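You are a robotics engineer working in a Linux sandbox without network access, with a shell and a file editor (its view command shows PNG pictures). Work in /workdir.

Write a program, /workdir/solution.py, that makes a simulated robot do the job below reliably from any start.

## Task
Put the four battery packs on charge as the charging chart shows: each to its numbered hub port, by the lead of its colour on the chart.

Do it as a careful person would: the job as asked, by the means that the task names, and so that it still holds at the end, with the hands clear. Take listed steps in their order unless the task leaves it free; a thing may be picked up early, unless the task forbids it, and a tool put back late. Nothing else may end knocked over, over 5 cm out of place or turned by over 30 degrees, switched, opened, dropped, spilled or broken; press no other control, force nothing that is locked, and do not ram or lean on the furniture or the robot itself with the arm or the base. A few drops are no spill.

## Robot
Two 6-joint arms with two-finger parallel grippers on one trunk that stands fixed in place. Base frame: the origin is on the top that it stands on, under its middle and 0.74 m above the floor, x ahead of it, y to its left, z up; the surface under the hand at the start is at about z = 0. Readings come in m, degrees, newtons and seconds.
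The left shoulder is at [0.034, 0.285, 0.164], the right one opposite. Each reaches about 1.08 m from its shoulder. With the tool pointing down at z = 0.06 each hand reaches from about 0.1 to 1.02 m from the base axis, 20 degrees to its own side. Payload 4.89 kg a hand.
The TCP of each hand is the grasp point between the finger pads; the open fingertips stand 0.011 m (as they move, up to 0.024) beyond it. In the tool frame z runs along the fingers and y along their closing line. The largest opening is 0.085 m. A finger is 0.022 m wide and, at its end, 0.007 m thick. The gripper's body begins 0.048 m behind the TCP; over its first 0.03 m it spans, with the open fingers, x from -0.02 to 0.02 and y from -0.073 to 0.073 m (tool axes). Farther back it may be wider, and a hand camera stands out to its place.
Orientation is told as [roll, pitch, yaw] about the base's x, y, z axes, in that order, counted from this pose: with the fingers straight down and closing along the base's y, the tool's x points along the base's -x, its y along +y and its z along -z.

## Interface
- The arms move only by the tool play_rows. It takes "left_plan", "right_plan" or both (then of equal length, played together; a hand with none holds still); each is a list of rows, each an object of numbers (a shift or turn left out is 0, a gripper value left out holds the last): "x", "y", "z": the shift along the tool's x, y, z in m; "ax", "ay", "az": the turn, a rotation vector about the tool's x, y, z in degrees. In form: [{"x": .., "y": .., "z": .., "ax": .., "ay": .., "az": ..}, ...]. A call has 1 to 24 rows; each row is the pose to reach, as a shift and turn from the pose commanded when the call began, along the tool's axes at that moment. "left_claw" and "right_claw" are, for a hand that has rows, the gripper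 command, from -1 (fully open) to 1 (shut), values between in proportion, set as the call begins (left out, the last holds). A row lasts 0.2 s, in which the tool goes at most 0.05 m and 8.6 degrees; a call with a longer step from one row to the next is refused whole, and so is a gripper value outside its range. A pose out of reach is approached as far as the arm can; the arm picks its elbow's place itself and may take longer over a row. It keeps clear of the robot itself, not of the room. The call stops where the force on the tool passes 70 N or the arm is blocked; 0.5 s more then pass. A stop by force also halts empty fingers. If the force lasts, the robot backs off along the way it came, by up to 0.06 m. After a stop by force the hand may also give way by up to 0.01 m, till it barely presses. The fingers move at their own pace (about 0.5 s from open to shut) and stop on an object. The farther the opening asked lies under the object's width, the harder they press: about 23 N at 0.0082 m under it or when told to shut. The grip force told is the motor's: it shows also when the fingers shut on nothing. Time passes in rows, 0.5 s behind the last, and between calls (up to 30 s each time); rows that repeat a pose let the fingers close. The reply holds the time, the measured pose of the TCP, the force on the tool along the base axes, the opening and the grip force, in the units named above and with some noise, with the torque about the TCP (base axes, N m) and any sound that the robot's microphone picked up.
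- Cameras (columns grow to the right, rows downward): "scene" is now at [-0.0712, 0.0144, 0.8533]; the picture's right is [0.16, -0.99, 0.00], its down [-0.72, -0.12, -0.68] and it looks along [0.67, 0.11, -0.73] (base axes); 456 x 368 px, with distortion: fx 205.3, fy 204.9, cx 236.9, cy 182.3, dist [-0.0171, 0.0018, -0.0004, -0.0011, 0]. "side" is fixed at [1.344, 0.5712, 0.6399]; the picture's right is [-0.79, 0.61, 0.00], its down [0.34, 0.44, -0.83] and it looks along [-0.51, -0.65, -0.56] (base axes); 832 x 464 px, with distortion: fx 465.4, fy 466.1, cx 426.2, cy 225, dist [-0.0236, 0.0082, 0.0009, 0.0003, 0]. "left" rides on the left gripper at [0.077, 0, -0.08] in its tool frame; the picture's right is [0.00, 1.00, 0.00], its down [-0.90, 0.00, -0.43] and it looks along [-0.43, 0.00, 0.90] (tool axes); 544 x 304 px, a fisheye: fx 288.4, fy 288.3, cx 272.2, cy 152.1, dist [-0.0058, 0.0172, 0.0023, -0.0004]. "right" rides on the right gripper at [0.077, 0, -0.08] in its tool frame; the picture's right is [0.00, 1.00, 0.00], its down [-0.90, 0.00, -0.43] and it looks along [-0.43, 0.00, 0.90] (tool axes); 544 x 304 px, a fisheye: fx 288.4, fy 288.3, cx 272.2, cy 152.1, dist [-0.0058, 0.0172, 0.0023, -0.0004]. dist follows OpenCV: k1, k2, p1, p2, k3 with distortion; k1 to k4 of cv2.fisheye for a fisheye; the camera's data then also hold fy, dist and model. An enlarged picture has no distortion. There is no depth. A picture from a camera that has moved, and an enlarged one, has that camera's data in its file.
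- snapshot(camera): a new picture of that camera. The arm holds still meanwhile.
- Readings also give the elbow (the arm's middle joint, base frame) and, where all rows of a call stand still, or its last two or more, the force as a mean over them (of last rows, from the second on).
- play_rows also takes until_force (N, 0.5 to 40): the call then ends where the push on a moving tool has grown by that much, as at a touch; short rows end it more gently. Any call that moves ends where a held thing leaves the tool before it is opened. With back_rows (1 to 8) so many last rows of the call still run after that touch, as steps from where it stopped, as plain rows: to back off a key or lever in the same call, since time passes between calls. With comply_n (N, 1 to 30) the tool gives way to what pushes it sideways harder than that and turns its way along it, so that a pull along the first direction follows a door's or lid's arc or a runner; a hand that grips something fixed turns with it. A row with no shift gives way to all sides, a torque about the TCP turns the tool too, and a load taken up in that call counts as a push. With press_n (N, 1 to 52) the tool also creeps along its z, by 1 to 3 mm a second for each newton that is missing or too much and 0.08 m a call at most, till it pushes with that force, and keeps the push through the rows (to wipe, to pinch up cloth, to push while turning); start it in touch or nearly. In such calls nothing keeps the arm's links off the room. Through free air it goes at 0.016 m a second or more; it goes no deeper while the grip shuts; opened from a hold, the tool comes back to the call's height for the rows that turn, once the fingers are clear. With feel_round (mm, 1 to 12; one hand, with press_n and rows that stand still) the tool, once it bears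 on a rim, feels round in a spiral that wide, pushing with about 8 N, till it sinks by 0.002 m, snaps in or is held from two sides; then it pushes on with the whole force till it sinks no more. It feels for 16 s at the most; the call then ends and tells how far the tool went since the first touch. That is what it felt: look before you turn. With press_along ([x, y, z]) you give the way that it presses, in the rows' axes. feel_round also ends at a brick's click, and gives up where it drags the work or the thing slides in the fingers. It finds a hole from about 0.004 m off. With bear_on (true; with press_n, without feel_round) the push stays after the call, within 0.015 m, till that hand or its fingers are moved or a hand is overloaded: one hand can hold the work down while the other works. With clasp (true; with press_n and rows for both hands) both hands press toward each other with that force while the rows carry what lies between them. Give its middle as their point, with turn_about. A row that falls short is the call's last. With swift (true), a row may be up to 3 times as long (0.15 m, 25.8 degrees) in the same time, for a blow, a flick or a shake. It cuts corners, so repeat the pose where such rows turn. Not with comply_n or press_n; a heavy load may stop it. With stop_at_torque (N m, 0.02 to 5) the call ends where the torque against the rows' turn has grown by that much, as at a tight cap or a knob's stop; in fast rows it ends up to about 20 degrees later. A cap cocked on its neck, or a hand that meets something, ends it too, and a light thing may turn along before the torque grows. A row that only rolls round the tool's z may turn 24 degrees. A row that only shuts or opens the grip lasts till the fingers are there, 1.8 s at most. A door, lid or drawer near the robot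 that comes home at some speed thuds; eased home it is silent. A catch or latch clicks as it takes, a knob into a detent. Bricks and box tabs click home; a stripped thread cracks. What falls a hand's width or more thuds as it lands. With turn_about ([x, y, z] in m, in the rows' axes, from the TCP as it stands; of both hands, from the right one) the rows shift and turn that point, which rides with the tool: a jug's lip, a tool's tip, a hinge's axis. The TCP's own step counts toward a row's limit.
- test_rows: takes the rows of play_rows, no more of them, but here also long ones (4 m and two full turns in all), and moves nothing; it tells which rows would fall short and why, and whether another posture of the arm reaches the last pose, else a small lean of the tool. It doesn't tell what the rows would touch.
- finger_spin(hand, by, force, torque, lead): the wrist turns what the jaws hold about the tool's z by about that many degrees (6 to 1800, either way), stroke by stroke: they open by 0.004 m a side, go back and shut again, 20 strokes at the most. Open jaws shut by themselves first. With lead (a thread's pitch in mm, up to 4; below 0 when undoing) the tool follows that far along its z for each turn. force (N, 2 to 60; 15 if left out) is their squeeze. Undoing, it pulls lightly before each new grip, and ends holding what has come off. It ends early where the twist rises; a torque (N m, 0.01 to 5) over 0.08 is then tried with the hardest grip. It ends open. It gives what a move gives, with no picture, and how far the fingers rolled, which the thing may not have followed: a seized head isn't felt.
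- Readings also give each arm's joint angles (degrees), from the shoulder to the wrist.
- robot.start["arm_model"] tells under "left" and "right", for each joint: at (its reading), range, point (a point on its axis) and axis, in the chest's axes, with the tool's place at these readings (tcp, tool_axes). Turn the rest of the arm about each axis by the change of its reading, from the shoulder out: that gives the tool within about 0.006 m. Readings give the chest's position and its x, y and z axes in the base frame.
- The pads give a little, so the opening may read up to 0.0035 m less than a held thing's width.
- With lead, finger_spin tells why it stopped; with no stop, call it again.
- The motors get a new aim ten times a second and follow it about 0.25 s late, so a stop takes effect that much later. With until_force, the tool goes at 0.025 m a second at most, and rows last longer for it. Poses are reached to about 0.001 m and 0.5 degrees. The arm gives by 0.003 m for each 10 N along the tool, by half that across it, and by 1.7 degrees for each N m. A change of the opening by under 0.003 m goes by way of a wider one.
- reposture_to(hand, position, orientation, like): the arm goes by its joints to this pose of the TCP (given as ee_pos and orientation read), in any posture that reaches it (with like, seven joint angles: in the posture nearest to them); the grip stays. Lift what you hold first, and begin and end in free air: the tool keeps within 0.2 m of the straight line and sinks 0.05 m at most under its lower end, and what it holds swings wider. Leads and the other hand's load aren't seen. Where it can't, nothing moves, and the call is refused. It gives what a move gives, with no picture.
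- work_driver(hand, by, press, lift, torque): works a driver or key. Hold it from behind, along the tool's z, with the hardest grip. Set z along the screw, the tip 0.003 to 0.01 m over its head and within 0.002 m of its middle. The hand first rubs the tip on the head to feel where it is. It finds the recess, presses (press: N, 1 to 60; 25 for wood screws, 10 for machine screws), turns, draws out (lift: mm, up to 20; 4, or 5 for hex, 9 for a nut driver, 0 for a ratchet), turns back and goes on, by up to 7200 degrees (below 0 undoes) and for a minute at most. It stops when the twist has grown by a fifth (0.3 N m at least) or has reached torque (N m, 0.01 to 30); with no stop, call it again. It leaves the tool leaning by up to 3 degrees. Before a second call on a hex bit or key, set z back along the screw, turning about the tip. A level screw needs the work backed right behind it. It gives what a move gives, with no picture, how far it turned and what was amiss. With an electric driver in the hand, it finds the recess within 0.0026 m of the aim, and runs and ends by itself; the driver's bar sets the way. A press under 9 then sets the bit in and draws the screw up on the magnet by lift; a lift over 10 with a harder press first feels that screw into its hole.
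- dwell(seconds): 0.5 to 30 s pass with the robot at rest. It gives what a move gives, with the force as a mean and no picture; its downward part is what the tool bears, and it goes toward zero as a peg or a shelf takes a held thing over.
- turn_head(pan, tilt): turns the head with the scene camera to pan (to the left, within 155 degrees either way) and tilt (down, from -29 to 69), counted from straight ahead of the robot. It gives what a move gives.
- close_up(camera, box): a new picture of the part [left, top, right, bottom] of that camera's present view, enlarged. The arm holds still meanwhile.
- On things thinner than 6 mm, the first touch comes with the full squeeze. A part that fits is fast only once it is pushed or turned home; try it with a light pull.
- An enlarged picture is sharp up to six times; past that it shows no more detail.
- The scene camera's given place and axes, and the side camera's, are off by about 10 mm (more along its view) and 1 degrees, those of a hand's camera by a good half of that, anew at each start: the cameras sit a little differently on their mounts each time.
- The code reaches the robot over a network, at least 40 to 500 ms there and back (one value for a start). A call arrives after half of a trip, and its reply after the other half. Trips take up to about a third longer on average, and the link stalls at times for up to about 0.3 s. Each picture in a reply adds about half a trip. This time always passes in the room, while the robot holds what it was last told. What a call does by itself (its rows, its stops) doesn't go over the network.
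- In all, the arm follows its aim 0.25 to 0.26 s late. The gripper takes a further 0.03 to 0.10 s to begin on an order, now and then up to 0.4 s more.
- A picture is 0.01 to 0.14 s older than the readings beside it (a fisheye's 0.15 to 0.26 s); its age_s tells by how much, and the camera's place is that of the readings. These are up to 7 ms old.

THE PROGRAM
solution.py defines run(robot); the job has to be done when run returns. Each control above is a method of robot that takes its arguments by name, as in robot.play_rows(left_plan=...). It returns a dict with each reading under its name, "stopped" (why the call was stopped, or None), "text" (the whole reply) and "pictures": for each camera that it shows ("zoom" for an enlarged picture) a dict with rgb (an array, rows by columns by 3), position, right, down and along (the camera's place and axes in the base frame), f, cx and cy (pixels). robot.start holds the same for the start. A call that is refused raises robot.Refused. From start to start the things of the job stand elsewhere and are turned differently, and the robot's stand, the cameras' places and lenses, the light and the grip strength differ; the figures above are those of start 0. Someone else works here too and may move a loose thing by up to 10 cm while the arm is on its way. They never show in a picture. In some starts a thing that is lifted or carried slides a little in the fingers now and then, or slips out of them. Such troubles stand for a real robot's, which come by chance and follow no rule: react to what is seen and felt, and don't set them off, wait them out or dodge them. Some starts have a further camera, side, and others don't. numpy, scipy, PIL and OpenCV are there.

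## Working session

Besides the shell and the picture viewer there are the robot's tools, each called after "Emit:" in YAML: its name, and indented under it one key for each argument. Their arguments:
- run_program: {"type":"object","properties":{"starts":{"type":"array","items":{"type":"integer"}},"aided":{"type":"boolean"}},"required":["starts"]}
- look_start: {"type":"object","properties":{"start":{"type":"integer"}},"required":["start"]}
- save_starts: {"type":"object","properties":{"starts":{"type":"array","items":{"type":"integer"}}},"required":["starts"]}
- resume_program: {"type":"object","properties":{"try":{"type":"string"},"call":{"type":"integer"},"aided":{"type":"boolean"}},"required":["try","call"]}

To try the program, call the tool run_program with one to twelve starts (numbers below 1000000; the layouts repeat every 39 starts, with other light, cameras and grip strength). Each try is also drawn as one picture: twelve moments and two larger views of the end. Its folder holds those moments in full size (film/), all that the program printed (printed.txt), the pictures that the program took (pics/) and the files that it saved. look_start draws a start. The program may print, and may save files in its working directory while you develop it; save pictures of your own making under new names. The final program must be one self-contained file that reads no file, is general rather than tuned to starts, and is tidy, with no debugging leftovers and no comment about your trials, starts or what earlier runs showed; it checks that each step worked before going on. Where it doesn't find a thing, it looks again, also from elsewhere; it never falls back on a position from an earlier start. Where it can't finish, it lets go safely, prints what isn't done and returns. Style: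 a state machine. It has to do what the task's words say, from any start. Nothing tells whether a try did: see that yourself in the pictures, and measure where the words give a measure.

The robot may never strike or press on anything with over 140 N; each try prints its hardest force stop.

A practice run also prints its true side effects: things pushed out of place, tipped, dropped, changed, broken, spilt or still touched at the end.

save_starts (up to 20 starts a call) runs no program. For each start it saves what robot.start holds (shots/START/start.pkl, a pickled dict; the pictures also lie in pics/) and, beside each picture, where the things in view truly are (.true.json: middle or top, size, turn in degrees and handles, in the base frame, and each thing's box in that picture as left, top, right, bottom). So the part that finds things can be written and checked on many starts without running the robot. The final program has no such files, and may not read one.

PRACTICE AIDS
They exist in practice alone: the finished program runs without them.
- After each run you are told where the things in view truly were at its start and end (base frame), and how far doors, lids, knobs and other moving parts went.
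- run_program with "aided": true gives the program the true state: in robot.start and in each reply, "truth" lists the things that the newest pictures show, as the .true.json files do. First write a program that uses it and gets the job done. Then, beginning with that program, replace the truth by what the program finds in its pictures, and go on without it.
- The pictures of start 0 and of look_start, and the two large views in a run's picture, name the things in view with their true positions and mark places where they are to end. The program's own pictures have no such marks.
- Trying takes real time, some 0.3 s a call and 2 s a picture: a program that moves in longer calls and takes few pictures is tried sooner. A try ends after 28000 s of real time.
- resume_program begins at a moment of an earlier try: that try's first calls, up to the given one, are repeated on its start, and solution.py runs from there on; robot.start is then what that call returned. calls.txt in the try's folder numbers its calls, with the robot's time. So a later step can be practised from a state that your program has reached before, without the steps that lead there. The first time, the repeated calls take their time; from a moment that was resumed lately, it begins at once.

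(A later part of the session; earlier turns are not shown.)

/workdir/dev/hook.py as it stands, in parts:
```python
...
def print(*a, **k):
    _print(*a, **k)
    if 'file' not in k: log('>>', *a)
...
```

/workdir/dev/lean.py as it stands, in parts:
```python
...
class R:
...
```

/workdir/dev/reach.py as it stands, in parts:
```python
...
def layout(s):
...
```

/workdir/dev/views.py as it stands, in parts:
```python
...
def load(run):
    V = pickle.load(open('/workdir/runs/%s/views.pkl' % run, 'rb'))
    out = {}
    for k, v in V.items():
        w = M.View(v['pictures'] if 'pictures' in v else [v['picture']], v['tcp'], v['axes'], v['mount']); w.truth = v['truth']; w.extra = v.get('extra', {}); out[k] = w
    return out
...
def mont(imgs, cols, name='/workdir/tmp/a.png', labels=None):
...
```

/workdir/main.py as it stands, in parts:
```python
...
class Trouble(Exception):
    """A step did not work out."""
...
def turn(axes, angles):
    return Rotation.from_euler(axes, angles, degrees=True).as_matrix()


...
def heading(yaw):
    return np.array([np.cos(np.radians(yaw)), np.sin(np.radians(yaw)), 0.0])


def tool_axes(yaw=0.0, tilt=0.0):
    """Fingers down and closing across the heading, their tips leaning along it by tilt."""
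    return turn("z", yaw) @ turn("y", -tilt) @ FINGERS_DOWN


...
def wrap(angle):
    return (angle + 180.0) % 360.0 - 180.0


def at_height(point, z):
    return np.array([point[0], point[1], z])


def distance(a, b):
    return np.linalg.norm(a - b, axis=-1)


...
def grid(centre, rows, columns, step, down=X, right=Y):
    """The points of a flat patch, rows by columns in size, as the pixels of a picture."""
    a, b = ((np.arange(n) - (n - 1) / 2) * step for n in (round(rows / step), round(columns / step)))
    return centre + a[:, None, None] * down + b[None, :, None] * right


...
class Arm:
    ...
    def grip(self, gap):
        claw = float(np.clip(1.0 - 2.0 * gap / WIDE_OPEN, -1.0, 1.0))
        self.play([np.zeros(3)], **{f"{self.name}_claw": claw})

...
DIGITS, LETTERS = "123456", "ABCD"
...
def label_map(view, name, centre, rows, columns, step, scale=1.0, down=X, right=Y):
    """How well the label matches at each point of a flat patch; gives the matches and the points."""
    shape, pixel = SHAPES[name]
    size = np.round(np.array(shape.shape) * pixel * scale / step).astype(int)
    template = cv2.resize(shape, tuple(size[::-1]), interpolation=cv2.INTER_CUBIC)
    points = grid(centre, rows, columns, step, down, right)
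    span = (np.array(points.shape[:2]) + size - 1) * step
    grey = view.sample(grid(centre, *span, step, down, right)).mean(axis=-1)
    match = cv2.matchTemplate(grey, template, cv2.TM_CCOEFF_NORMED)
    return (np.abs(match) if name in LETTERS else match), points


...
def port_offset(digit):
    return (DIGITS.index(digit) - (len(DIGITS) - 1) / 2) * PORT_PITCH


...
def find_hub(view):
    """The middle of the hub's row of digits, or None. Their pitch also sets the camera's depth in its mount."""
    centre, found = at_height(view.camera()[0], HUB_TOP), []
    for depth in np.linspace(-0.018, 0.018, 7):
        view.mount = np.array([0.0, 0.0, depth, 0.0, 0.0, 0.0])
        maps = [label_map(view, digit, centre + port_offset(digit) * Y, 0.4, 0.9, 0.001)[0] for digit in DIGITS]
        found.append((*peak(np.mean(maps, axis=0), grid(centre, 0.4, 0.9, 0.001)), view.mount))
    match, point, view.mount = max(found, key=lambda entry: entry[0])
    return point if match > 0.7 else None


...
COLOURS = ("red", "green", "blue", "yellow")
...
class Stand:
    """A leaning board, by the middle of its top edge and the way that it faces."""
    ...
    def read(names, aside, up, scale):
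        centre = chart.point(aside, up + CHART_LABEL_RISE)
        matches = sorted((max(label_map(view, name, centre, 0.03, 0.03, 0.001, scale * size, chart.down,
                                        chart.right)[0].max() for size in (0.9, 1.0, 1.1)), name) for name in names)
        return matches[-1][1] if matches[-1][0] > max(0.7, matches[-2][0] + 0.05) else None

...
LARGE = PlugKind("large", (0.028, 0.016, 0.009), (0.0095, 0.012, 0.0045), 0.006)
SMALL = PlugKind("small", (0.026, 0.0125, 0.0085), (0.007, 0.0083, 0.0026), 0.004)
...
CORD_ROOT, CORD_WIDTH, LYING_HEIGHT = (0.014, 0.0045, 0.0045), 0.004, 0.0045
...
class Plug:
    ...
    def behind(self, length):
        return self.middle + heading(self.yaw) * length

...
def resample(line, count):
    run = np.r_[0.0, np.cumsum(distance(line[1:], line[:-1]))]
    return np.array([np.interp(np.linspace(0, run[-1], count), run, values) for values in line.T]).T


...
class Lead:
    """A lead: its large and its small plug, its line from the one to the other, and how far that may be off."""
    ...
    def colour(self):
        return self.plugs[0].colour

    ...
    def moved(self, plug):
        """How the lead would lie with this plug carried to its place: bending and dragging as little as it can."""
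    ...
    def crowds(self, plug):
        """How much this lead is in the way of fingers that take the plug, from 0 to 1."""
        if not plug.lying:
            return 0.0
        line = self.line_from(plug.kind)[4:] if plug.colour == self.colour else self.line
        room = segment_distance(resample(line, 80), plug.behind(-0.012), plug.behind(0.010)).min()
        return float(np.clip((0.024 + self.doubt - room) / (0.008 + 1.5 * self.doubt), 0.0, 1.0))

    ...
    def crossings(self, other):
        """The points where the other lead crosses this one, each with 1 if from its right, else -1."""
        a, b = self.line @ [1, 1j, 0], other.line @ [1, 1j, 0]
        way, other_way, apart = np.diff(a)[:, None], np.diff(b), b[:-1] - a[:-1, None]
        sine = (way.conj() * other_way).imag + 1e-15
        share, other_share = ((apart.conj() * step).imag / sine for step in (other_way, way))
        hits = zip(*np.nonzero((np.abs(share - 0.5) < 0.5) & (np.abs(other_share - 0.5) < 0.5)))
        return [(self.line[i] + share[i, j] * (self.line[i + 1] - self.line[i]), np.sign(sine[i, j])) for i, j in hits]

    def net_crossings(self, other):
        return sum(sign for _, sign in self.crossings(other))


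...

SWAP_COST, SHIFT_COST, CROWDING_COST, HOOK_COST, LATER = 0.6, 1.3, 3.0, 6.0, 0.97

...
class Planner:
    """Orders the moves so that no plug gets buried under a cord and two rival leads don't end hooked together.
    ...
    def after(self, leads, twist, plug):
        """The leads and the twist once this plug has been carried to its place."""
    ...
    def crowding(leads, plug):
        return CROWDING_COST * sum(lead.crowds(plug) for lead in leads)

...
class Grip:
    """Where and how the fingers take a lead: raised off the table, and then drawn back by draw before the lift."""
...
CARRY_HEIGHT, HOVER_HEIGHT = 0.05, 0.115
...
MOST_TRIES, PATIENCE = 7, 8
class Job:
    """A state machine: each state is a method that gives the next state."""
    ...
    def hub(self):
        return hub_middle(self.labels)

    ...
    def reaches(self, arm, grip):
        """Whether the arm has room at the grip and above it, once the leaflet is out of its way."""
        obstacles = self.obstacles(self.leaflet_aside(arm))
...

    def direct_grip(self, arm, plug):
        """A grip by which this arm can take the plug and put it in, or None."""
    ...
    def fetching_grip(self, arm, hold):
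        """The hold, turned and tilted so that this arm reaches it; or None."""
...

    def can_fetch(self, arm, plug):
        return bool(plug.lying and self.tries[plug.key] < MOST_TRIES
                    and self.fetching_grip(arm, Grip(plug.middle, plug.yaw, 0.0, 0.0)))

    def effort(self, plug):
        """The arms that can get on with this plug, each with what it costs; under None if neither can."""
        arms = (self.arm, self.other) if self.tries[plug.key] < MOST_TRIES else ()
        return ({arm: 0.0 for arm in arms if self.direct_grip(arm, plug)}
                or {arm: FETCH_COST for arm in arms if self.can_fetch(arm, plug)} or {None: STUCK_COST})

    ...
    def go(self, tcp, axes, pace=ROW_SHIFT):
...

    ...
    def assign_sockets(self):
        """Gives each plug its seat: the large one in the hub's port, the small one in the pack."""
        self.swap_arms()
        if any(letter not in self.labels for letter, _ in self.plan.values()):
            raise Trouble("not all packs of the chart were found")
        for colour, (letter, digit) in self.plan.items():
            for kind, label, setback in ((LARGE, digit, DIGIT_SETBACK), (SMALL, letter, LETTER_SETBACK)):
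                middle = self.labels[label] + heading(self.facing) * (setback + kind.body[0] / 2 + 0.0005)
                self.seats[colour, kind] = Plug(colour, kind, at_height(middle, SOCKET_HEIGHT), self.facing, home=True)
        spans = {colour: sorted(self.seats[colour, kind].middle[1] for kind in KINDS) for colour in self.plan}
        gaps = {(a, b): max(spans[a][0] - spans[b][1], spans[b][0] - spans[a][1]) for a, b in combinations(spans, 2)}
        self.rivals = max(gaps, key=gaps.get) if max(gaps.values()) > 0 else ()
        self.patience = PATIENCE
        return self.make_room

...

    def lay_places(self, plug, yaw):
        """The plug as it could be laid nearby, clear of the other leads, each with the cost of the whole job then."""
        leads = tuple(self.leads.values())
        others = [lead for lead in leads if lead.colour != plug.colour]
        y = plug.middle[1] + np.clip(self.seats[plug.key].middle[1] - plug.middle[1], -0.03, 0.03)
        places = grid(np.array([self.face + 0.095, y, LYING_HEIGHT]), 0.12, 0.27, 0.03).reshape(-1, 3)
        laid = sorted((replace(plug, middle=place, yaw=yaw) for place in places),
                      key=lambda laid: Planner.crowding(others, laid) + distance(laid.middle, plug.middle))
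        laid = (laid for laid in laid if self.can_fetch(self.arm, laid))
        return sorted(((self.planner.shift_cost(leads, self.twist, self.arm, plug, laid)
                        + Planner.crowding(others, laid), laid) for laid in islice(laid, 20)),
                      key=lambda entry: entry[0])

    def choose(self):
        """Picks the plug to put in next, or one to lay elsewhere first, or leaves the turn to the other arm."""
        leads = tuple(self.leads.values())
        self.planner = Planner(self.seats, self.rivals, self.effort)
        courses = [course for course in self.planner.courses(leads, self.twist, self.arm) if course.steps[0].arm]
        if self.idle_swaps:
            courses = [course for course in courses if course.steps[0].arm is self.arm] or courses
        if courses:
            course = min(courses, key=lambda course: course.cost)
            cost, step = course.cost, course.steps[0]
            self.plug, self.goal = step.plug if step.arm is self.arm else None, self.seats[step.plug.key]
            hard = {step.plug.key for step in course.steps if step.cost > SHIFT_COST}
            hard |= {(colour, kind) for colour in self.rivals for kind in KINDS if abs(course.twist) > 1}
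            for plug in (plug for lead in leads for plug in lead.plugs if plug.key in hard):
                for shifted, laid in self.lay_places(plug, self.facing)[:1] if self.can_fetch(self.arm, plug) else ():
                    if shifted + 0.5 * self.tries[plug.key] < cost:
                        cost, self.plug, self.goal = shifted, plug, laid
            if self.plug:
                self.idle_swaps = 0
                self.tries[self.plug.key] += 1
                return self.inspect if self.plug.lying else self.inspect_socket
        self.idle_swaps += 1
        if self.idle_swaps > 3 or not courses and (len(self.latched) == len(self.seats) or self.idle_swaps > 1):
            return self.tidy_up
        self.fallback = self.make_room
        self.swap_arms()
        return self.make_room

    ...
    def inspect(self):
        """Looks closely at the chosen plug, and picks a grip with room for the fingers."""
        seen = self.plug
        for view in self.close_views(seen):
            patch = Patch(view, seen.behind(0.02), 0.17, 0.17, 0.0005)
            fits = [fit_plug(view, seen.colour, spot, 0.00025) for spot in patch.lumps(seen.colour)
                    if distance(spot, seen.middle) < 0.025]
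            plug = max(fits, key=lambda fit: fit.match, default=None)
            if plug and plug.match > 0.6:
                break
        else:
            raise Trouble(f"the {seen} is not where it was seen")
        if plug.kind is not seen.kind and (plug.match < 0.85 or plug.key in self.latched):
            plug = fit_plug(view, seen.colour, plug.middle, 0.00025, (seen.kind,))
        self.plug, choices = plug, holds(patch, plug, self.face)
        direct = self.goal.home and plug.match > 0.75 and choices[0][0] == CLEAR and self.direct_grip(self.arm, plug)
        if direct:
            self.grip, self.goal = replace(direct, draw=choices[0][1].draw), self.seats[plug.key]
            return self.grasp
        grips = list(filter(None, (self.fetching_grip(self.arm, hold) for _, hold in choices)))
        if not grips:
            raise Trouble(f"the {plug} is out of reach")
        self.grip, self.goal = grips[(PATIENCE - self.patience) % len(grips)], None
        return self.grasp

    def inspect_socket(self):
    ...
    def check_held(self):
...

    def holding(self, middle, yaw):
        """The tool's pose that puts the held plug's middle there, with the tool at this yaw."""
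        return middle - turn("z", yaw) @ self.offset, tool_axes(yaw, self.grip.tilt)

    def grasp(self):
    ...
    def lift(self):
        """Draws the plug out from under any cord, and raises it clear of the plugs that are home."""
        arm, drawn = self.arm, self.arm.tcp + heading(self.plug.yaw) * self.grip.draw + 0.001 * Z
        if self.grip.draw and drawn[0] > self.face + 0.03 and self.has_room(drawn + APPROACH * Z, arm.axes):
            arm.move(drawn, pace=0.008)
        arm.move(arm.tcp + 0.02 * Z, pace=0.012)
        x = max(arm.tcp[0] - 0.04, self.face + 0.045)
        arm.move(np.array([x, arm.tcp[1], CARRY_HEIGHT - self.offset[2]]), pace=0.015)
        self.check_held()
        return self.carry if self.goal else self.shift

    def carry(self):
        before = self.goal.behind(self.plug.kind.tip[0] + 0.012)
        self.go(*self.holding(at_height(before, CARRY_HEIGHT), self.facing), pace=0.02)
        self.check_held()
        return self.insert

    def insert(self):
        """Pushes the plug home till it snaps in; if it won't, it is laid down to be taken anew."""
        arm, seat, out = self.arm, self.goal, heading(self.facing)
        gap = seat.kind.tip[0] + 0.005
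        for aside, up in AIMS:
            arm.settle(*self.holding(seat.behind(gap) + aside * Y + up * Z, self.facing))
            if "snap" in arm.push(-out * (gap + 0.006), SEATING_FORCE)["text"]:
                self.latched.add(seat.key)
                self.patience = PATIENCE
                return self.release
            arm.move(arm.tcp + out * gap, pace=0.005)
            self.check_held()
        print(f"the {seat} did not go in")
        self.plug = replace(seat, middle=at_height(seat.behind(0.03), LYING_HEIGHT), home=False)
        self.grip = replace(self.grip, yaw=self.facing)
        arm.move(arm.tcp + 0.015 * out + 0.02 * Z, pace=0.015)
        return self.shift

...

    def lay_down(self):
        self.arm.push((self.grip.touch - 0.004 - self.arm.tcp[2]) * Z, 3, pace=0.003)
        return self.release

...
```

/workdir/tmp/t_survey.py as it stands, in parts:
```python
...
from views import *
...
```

```bash
cd /workdir && python - <<'EOF'
p='/workdir/src/c_labels.py'; s=open(p).read()
s=s.replace('''    match = cv2.matchTemplate(grey''','''    grey[::2, ::2] += 2.0  # a blank area would match anything
    match = cv2.matchTemplate(grey''')
s=s.replace("np.linspace(-0.018, 0.018, 7)","np.linspace(-0.021, 0.021, 7)")
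open(p,'w').write(s)
EOF
cat src/*.py > main.py; python tmp/t_survey.py
cat > tmp/t_plan.py <<'EOF'
import sys, time; sys.path.insert(0,'/workdir/dev')
from views import *
from main import *
from lean import R
np.set_printoptions(precision=3, suppress=True)
def nm(p): return p.colour[0] + p.kind.name[0].upper()
def job(s):
    import json, glob
    j = Job(R(s)); T = {}
    for f in glob.glob('/workdir/shots/%d/pics/*.true.json' % s) + glob.glob('/workdir/shots/%d/*.true.json' % s):
        d = json.load(open(f)); d = d if isinstance(d, list) else d.get('things', d)
        for t in d: T.setdefault(t['name'], []).append(t)
    return j, T
if __name__ == '__main__':
    j, T = job(4)
    for k, v in T.items(): print(k, v[0])
EOF
python tmp/t_plan.py | cut -c1-250; sed -n 1,40p dev/reach.py
```

```text
22 013_look_for_station [ 0.6129 -0.1217  0.2793] [ 0.7116 -0.0475  0.06  ] 0.014000000000000002 4.4s
    6 [ 0.0008 -0.0004  0.0148  0.0021 -0.0093 -0.002 ] 0.05259609104413678 {'1': array([ 0.71, -0.14]), 'A': array([ 0.6957, -0.3602]), 'B': array([ 0.6956, -0.25  ]), 'C': array([0.6951, 0.1501]), 'D': array([0.6946, 0.2594])} 8.9s
38 013_look_for_station [ 0.6203 -0.1207  0.278 ] [ 0.7147 -0.0457  0.06  ] 0.021 5.2s
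38 016_look_for_station [0.6189 0.0389 0.2802] [ 0.7147 -0.0476  0.06  ] 0.021 9.9s
4 013_look_for_station [ 0.6204 -0.1206  0.2795] [ 0.7119 -0.0459  0.06  ] -0.007000000000000001 4.6s
    6 [-0.0049  0.     -0.0077  0.0048  0.002  -0.0007] 0.06451148234775776 {'1': array([ 0.71, -0.14]), 'A': array([ 0.6954, -0.3602]), 'B': array([ 0.6954, -0.2499]), 'C': array([0.6951, 0.15  ]), 'D': array([0.695 , 0.2596])} 6.0s
8 013_look_for_station [ 0.621  -0.1181  0.2778] [ 0.7076 -0.1014  0.06  ] 0.006999999999999999 3.5s
    5 [0.0005 0.0024 0.0053 0.0014 0.002  0.0035] 0.014394318759427654 {'1': array([ 0.71, -0.19]), 'A': array([ 0.6954, -0.4099]), 'B': array([ 0.6954, -0.2998]), 'C': array([0.6952, 0.1005])} 6.1s
32 013_look_for_station [ 0.6194 -0.122   0.2792] [ 0.7016 -0.099   0.06  ] 0.0 5.3s
    5 [-0.0024  0.0064  0.0034 -0.0032  0.0036  0.0032] -0.13020172870895885 {'1': array([ 0.7099, -0.19  ]), 'A': array([ 0.6948, -0.4103]), 'B': array([ 0.6951, -0.3   ]), 'C': array([0.6959, 0.1004])} 5.9s
24 013_look_for_station [ 0.6205 -0.1188  0.2807] [ 0.7065 -0.0557  0.06  ] -0.007000000000000001 3.9s
    6 [ 0.0064 -0.0013 -0.0057 -0.0127 -0.0021 -0.0002] 0.004529039126352923 {'1': array([ 0.71, -0.14]), 'A': array([ 0.6953, -0.3602]), 'B': array([ 0.6954, -0.25  ]), 'C': array([0.6954, 0.1503]), 'D': array([0.6953, 0.26  ])} 7.6s
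green lead {'name': 'green lead', 'centre': [0.941, -0.096, 0.002], 'corners': [[1.011, -0.114, 0.002], [0.974, -0.024, 0.002], [0.83, -0.083, 0.005], [0.871, -0.206, 0.004]], 'top_z': 0.005, 'box': [346, 260, 454, 325]}
large green plug {'name': 'large green plug', 'centre': [0.813, -0.096, 0.005], 'size': [0.016, 0.009, 0.046], 'yaw': 127.0, 'tilt': 90, 'foot_top_z': [0.0, 0.009], 'box': [361, 254, 383, 264]}
small green plug {'name': 'small green plug', 'centre': [0.855, -0.214, 0.004], 'size': [0.013, 0.009, 0.042], 'yaw': 117.0, 'tilt': 90, 'foot_top_z': [0.0, 0.009], 'box': [326, 295, 346, 306]}
red lead {'name': 'red lead', 'centre': [0.96, -0.363, 0.002], 'corners': [[1.035, -0.343, 0.002], [0.885, -0.27, 0.005], [0.841, -0.386, 0.004], [1.002, -0.427, 0.002]], 'top_z': 0.005, 'box': [251, 326, 342, 433]}
large red plug {'name': 'large red plug', 'centre': [0.865, -0.263, 0.005], 'size': [0.016, 0.009, 0.046], 'yaw': 70.0, 'tilt': 90, 'foot_top_z': [0.0, 0.009], 'box': [313, 308, 324, 327]}
small red plug {'name': 'small red plug', 'centre': [0.823, -0.379, 0.004], 'size': [0.013, 0.009, 0.042], 'yaw': 70.0, 'tilt': 90, 'foot_top_z': [0.0, 0.009], 'box': [245, 329, 255, 349]}
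yellow lead {'name': 'yellow lead', 'centre': [0.899, 0.345, 0.002], 'corners': [[0.976, 0.328, 0.002], [0.936, 0.407, 0.002], [0.781, 0.375, 0.004], [0.818, 0.256, 0.005]], 'top_z': 0.005, 'box': [489, 164, 571, 210]}
large yellow plug {'name': 'large yellow plug', 'centre': [0.798, 0.251, 0.005], 'size': [0.016, 0.009, 0.046], 'yaw': 106.0, 'tilt': 90, 'foot_top_z': [0.0, 0.009], 'box': [472, 182, 489, 191]}
small yellow plug {'name': 'small yellow plug', 'centre': [0.763, 0.37, 0.004], 'size': [0.013, 0.009, 0.042], 'yaw': 106.0, 'tilt': 90, 'foot_top_z': [0.0, 0.009], 'box': [495, 158, 510, 165]}
blue lead {'name': 'blue lead', 'centre': [0.975, 0.041, 0.003], 'corners': [[1.047, 0.035, 0.002], [0.997, 0.117, 0.002], [0.856, 0.054, 0.004], [0.92, -0.081, 0.005]], 'top_z': 0.006, 'box': [413, 236, 514, 293]}
large blue plug {'name': 'large blue plug', 'centre': [0.905, -0.095, 0.005], 'size': [0.016, 0.009, 0.046], 'yaw': 132.0, 'tilt': 90, 'foot_top_z': [0.0, 0.009], 'box': [389, 279, 413, 288]}
small blue plug {'name': 'small blue plug', 'centre': [0.839, 0.045, 0.004], 'size': [0.013, 0.009, 0.042], 'yaw': 117.0, 'tilt': 90, 'foot_top_z': [0.0, 0.009], 'box': [421, 230, 440, 238]}
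battery pack {'name': 'battery pack', 'centre': [0.66, 0.26, 0.028], 'size': [0.068, 0.14, 0.026], 'yaw': 90.0, 'tilt': 0, 'foot_top_z': [0.015, 0.041], 'box': [418, 135, 473, 174]}
charging chart {'name': 'charging chart', 'centre': [0.47, -0.086, 0.133], 'size': [0.42, 0.193, 0.265], 'yaw': 91.0, 'tilt': 0, 'foot_top_z': [0.0, 0.265], 'box': [159, 49, 378, 235]}
import sys, pickle, json, glob; sys.path.insert(0,'/workdir/dev')
from lean import *
from truths import things
def layout(s):
    T = things(s); packs = [t['centre'][1] for t in T if t['name'] == 'battery pack']
    hy = min((-.1, -.05, 0, .05), key=lambda h: sum(min(abs(p - h - o) for o in (-.31, -.2, .2, .31)) for p in packs))
    c = ([t for t in T if t['name'] == 'charging chart'] + [dict(centre=[.465, hy], yaw=90)])[0]
    chart = Stand(np.array([c['centre'][0] - .056, c['centre'][1], .265]), c['yaw'] - 90)
    plugs = {}
    for t in T:
        if t['name'].endswith('plug'):
            z, col, _ = t['name'].split(); k = LARGE if z == 'large' else SMALL
            plugs[col, k] = Plug(col, k, np.array([*t['centre'][:2], .0045]), wrap(t['yaw'] - 90))
    return hy, chart, plugs
SEAT = {('green', SMALL): -.31, ('red', SMALL): -.2, ('yellow', SMALL): .2, ('blue', SMALL): .31, ('green', LARGE): -.054, ('yellow', LARGE): -.018, ('red', LARGE): .018, ('blue', LARGE): .09}
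if __name__ == '__main__':
  for s in range(39):
    hy, chart, plugs = layout(s); out = []
    arms = [Arm(Link(R(s)), n) for n in ('right', 'left')]
    def ok(arm, point, yaw, tilt, m=.006):
        ob = np.vstack([chart.points(), Stand(np.array([.28, -.085 * arm.side, .262]), 180.).points()])
        ax = tool_axes(yaw, tilt); tcp = point - .022 * ax[:, 2]
        return min(arm.clearance(tcp + dz * Z, ax, ob) for dz in (0, .035)) > m
    for key, p in sorted(plugs.items(), key=lambda kv: SEAT[kv[0]]):
        o = ''
        for arm in arms:
            pt = p.middle + heading(p.yaw) * p.kind.hold; seat = np.array([.77, hy + SEAT[key], .028])
            if any(ok(arm, pt, p.yaw, t) and ok(arm, seat, 0, t) for t in (10, 12)): o += arm.name[0].upper()
        if not o:
            for arm in arms:
                t = [t for t in (10, 20, 28, 35) if ok(arm, pt, p.yaw, t)]
                if t: o += arm.name[0] + str(t[0])
        out.append('%s%s:%-6s' % (key[0][0], key[1].name[0].upper(), o or '!!!'))
    ob = np.vstack([chart.points(), Stand(np.array([.235, hy, .262]), 180.).points()])
    print('%2d %5.2f %5.2f' % (s, hy, chart.top[1] - hy), ''.join(out), [round(a.clearance(np.array([.77, hy + .05 * a.side, .32]), tool_axes(0, -8), ob), 2) for a in arms])
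```

```bash
cd /workdir && sed -i 's/np.linspace(-0.021, 0.021, 7)/np.linspace(-0.028, 0.028, 9)/' src/c_labels.py && cat src/*.py > main.py && cat > tmp/t_plan.py <<'EOF'
import sys, time; sys.path.insert(0,'/workdir/dev')
from views import *
from main import *
from lean import R
from reach import layout
np.set_printoptions(precision=3, suppress=True)
def nm(p): return p.colour[0] + p.kind.name[0].upper()
def ushape(a, b):
    t = np.linspace(0, 1, 60)[:, None] 
    best = None
    for k in np.arange(.05, .25, .004):
        p, q = a.behind(k), b.behind(k); r = distance(p, q) * .62
        c = (1 - t) ** 3 * p + 3 * t * (1 - t) ** 2 * (p + r * heading(a.yaw)) + 3 * t * t * (1 - t) * (q + r * heading(b.yaw)) + t ** 3 * q
        c = np.vstack([a.middle, c, b.middle]); e = abs(distance(c[1:], c[:-1]).sum() - .475)
        if best is None or e < best[0]: best = e, c
    return Lead((a, b), resample(best[1], 25))
def job(s):
    hy, chart, plugs = layout(s); j = Job(R(s)); j.chart = chart
    j.leaflet = Stand(np.array([.235, hy, .262]), 180.)
    j.labels = {d: np.array([.71, hy + port_offset(d), .06]) for d in DIGITS}
    j.labels.update({l: np.array([.6955, hy + o, .041]) for l, o in zip('ABCD', (-.31, -.2, .2, .31))})
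    j.plan = dict(green=('A', '2'), red=('B', '4'), yellow=('C', '3'), blue=('D', '6'))
    def swap(): j.arm, j.other = j.other, j.arm
    j.swap_arms = swap; swap(); j.assign_sockets()
    j.leads = {c: ushape(plugs[c, LARGE], plugs[c, SMALL]) for c in COLOURS if (c, LARGE) in plugs and (c, SMALL) in plugs}
    return j
def draw(j):
    im = np.full((190, 500, 3), 200, np.uint8); col = dict(red=(220, 30, 30), green=(20, 150, 50), blue=(30, 60, 220), yellow=(230, 190, 0))
    px = lambda c: np.int32(((c - [.72, j.hub[1] - .5, 0]) / .002)[:, 1::-1]).copy()
    for c, l in j.leads.items():
        cv2.polylines(im, [px(l.line)], False, col[c], 2)
        for p in l.plugs: cv2.polylines(im, [px(np.array([p.behind(-.012), p.behind(.012)]))], False, col[c], 7 if p.kind is LARGE else 5)
    return im
if __name__ == '__main__':
    ims = []; lab = []
    for s in map(int, sys.argv[1].split(',')):
      for sign in (1, -1):
        j = job(s); out = []; t0 = time.time()
        if len(j.leads) < 4: print(s, 'incomplete'); break
        I = j.leads[j.rivals[0]].net_crossings(j.leads[j.rivals[1]]); j.twist = I * sign
        if I == 0 and sign < 0: continue
        out.append('W%+d' % j.twist)
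        for n in range(20):
            t = time.time(); st = j.choose().__name__
            if st == 'tidy_up': break
            if st == 'make_room': out.append('|'); continue
            leads = tuple(j.leads.values()); cr = Planner.crowding(leads, j.plug); goal = j.goal
            if goal.home and (cr > 2 or not j.direct_grip(j.arm, j.plug)): goal = j.lay_places(j.plug, 0)[0][1]
            ims.append(draw(j)); lab.append('%d %s' % (s, nm(j.plug)))
            new, j.twist = j.planner.after(leads, j.twist, goal)
            j.leads = {l.colour: replace(l, doubt=0.0) for l in new}
            if goal.home: j.latched.add(goal.key)
            out.append(nm(j.plug) + ('' if goal.home else '>') + ('(%.1f)' % cr if cr > .3 else ''))
        ims.append(draw(j)); lab.append('end')
        print(s, ' '.join(out), 'W%+d' % j.twist, '%.0fs' % (time.time() - t0), flush=True)
    mont(ims[:48], 4, labels=lab)
EOF
OMP_NUM_THREADS=1 python tmp/t_plan.py 0,4
```

```text
0 W+0 rS gL gS bL rL | yL bS yS W+0 7s
4 W+1 bL> rS gS gL | yL yS bS | bL rL W+0 50s
4 W-1 bL> rS gS rL gL bL | yL yS bS W+0 22s
```

View /workdir/tmp/a.png

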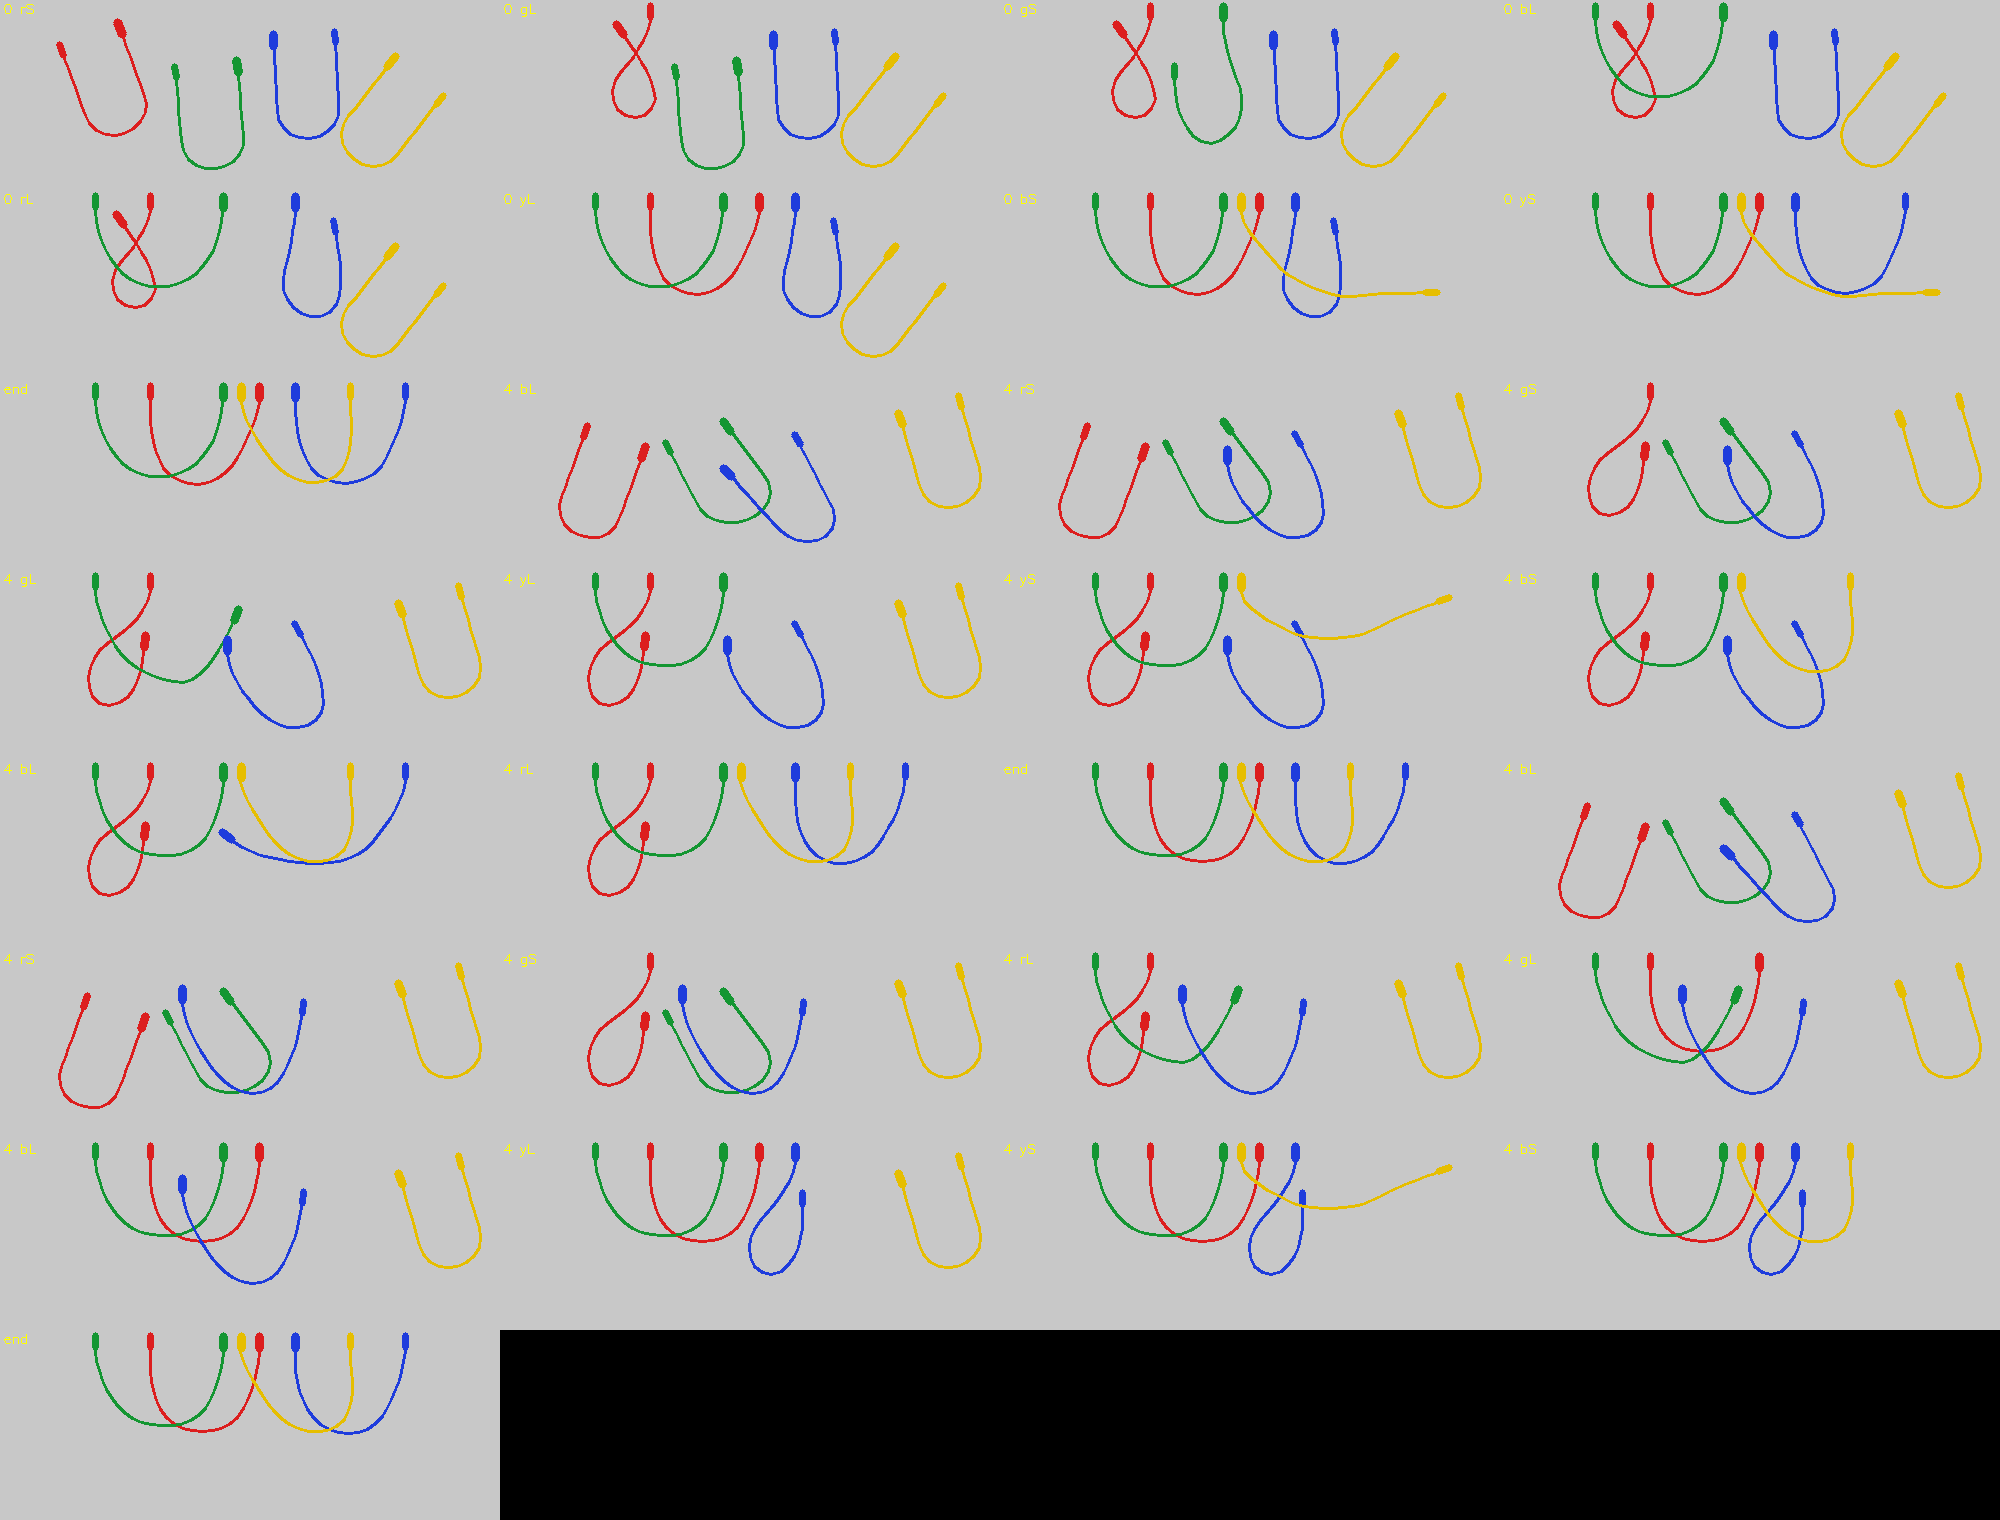

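```bash
cd /workdir && python - <<'EOF'
p='/workdir/src/e_leads.py'; s=open(p).read()
s=s.replace("(np.abs(share - 0.5) < 0.5) & (np.abs(other_share - 0.5) < 0.5)","(np.abs(share - 0.5) < 0.4999) & (np.abs(other_share - 0.5) < 0.4999)")
i=s.index('SWAP_COST, SHIFT_COST')
s=s[:i]+'''SWAP_COST, SHIFT_COST, CROWDING_COST, HOOK_COST = 0.6, 1.3, 3.0, 6.0
LOOP_COST, TANGLE_COST, NUDGE_COST = 0.7, 0.2, 0.4
LATER = 0.97              # what a cost counts for each step that it is put off


@dataclass(frozen=True)
class Step:
    arm: Arm
    plug: Plug
    hardship: float


@dataclass(frozen=True)
class Course:
    """The steps still to come, their whole cost, and the twist that they leave."""
    cost: float
    steps: tuple
    twist: int


def crowding(leads, plug):
    return CROWDING_COST * sum(lead.crowds(plug) for lead in leads)


class Planner:
    """Orders the moves so that no plug gets buried under a cord and two rival leads don't end hooked together.

    The rivals are the two leads that a hook would pull taut. Their twist is the sum of the signs of their
    crossings, each taken from the upper cord. A lead that is carried passes over the others.
    """

    def __init__(self, seats, rivals, effort):
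        self.seats, self.rivals = seats, rivals
        self.effort, self.outcome, self.best = cache(effort), cache(self.outcome), cache(self.best)

    def outcome(self, leads, plug):
        """Once this plug has been carried to its place: the leads, the twist added, and the cost of the mess made."""
        old = next(lead for lead in leads if lead.colour == plug.colour)
        new, others = old.moved(plug), [lead for lead in leads if lead is not old]
        twist = sum(new.net_crossings(other) - old.net_crossings(other) for other in others
                    if {old.colour, other.colour} == set(self.rivals))
        mess = (LOOP_COST * bool(new.crossings(new)) + TANGLE_COST * sum(len(old.crossings(other)) for other in others)
                + NUDGE_COST * sum(new.crowds(plug) for other in others for plug in other.plugs))
        return tuple(new if lead is old else lead for lead in leads), twist, mess

    def courses(self, leads, twist, arm):
        """The best course for each first step."""
        for plug in (plug for lead in leads for plug in lead.plugs if not plug.home):
            after, added, mess = self.outcome(leads, self.seats[plug.key])
            crowded = crowding(leads, plug)
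            for hand, effort in self.effort(plug).items():
                rest, step = self.best(after, twist + added, hand), Step(hand, plug, effort + crowded)
                cost = step.hardship + mess + SWAP_COST * (hand is not arm) + LATER * rest.cost
                yield Course(cost, (step, *rest.steps), rest.twist)

    def best(self, leads, twist, arm):
        return min(self.courses(leads, twist, arm), key=lambda course: course.cost,
                   default=Course(HOOK_COST * (abs(twist) // 2), (), twist))

    def shift_cost(self, leads, twist, arm, plug, laid):
        """The cost of laying the plug elsewhere first, with the best course from there."""
        after, added, mess = self.outcome(leads, laid)
        return (SHIFT_COST + 2.0 * distance(plug.middle, laid.middle) + crowding(leads, plug) + mess
                + crowding(after, laid) + LATER * self.best(after, twist + added, arm).cost)
'''
open(p,'w').write(s)

p='/workdir/src/f_job.py'; s=open(p).read()
i=s.index('    def lay_places('); k=s.index('    def choose(')
s=s[:i]+'''    def best_shift(self, plug, grip):
        """Where best to lay a plug so held, its tip toward the sockets: the cost of the job then, and the plug laid."""
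        leads = tuple(self.leads.values())
        others = [lead for lead in leads if lead.colour != plug.colour]
        turning = np.clip(grip.yaw + self.facing - plug.yaw, -100, 100) - grip.yaw
        hold = turn("z", turning) @ (grip.point - plug.middle)
        y = plug.middle[1] + np.clip(self.seats[plug.key].middle[1] - plug.middle[1], -0.03, 0.03)
        places = [replace(plug, middle=place, yaw=wrap(plug.yaw + turning))
                  for place in grid(np.array([self.face + 0.095, y, LYING_HEIGHT]), 0.12, 0.27, 0.03).reshape(-1, 3)]
        places.sort(key=lambda laid: crowding(others, laid) + distance(laid.middle, plug.middle))
        places = (laid for laid in places
                  if self.reaches(self.arm, replace(grip, point=laid.middle + hold, yaw=grip.yaw + turning)))
        return min(((self.planner.shift_cost(leads, self.twist, self.arm, plug, laid), laid)
                    for laid in islice(places, 20)), key=lambda entry: entry[0], default=(np.inf, None))

'''+s[k:]
s=s.replace("step.cost > SHIFT_COST","step.hardship > SHIFT_COST")
s=s.replace('''                for shifted, laid in self.lay_places(plug, self.facing)[:1] if self.can_fetch(self.arm, plug) else ():
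                    if shifted + 0.5 * self.tries[plug.key] < cost:
                        cost, self.plug, self.goal = shifted, plug, laid
''','''                grip = self.any_grip(self.arm, plug)
                shifted, laid = self.best_shift(plug, grip) if grip else (np.inf, None)
                if shifted + 0.5 * self.tries[plug.key] < cost:
                    cost, self.plug, self.goal = shifted, plug, laid
''')
s=s.replace('''    def can_fetch(self, arm, plug):
        return bool(plug.lying and self.tries[plug.key] < MOST_TRIES
                    and self.fetching_grip(arm, Grip(plug.middle, plug.yaw, 0.0, 0.0)))
''','''    def any_grip(self, arm, plug):
        if plug.lying and self.tries[plug.key] < MOST_TRIES:
            return self.fetching_grip(arm, Grip(plug.middle, plug.yaw, 0.0, plug.kind.body[1]))
''').replace("self.can_fetch(arm, plug)","self.any_grip(arm, plug)")
s=s.replace('''        self.grip, self.goal = grips[(PATIENCE - self.patience) % len(grips)], None
        return self.grasp
''','''        self.grip = grips[(PATIENCE - self.patience) % len(grips)]
        self.goal = self.best_shift(plug, self.grip)[1]
        if self.goal is None:
            raise Trouble(f"there is no place to lay the {plug}")
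        return self.grasp
''')
s=s.replace("        return self.carry if self.goal else self.shift\n","        return self.carry\n")
i=s.index('    def carry('); k=s.index('    def insert(')
s=s[:i]+'''    def carry(self):
        """Carries the plug to just before its socket, or to where it is to be laid."""
        goal = self.goal
        place = goal.behind(goal.kind.tip[0] + 0.012) if goal.home else goal.middle
        self.go(*self.holding(at_height(place, CARRY_HEIGHT if goal.home else 0.04), goal.yaw), pace=0.02)
        self.check_held()
        return self.insert if goal.home else self.lay_down

'''+s[k:]
i=s.index('        print(f"the {seat} did not go in")'); k=s.index('    def lay_down(')
s=s[:i]+'''        raise Trouble(f"the {seat} did not go in")

'''+s[k:]
s=s.replace('''"""Pushes the plug home till it snaps in; if it won't, it is laid down to be taken anew."""''','''"""Pushes the plug home till it snaps in, trying a little to each side if it won't."""''')
s=s.replace('''        """The tool's pose that puts the held plug's middle there, with the tool at this yaw."""
        return middle - turn("z", yaw) @ self.offset, tool_axes(yaw, self.grip.tilt)
''','''        """The tool's pose that gives the held plug this middle and yaw."""
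        yaw = wrap(yaw + self.grip.yaw - self.plug.yaw)
        return middle - turn("z", yaw) @ self.offset, tool_axes(yaw, self.grip.tilt)
''')
open(p,'w').write(s)
p='/workdir/tmp/t_plan.py'; s=open(p).read()
s=s.replace("Planner.crowding","crowding").replace("j.lay_places(j.plug, 0)[0][1]","j.best_shift(j.plug, j.any_grip(j.arm, j.plug))[1]").replace("new, j.twist = j.planner.after(leads, j.twist, goal)","new, added, _ = j.planner.outcome(leads, goal); j.twist += added").replace("j.leads = {l.colour: replace(l, doubt=0.0) for l in new}","j.leads = {l.colour: replace(l, doubt=0.0) for l in new}; j.patience = 8")
open(p,'w').write(s)
EOF
cat src/*.py > main.py; (OMP_NUM_THREADS=1 python tmp/t_plan.py $(seq -s, 0 2 38) > tmp/p0.txt 2>&1 &  OMP_NUM_THREADS=1 python tmp/t_plan.py $(seq -s, 1 2 37) > tmp/p1.txt 2>&1; wait); cat tmp/p0.txt tmp/p1.txt | sort -n
```

```text
Still running in the background as job /tmp/bash_jobs.1000/290bf7d97015 (pid 3917).
```

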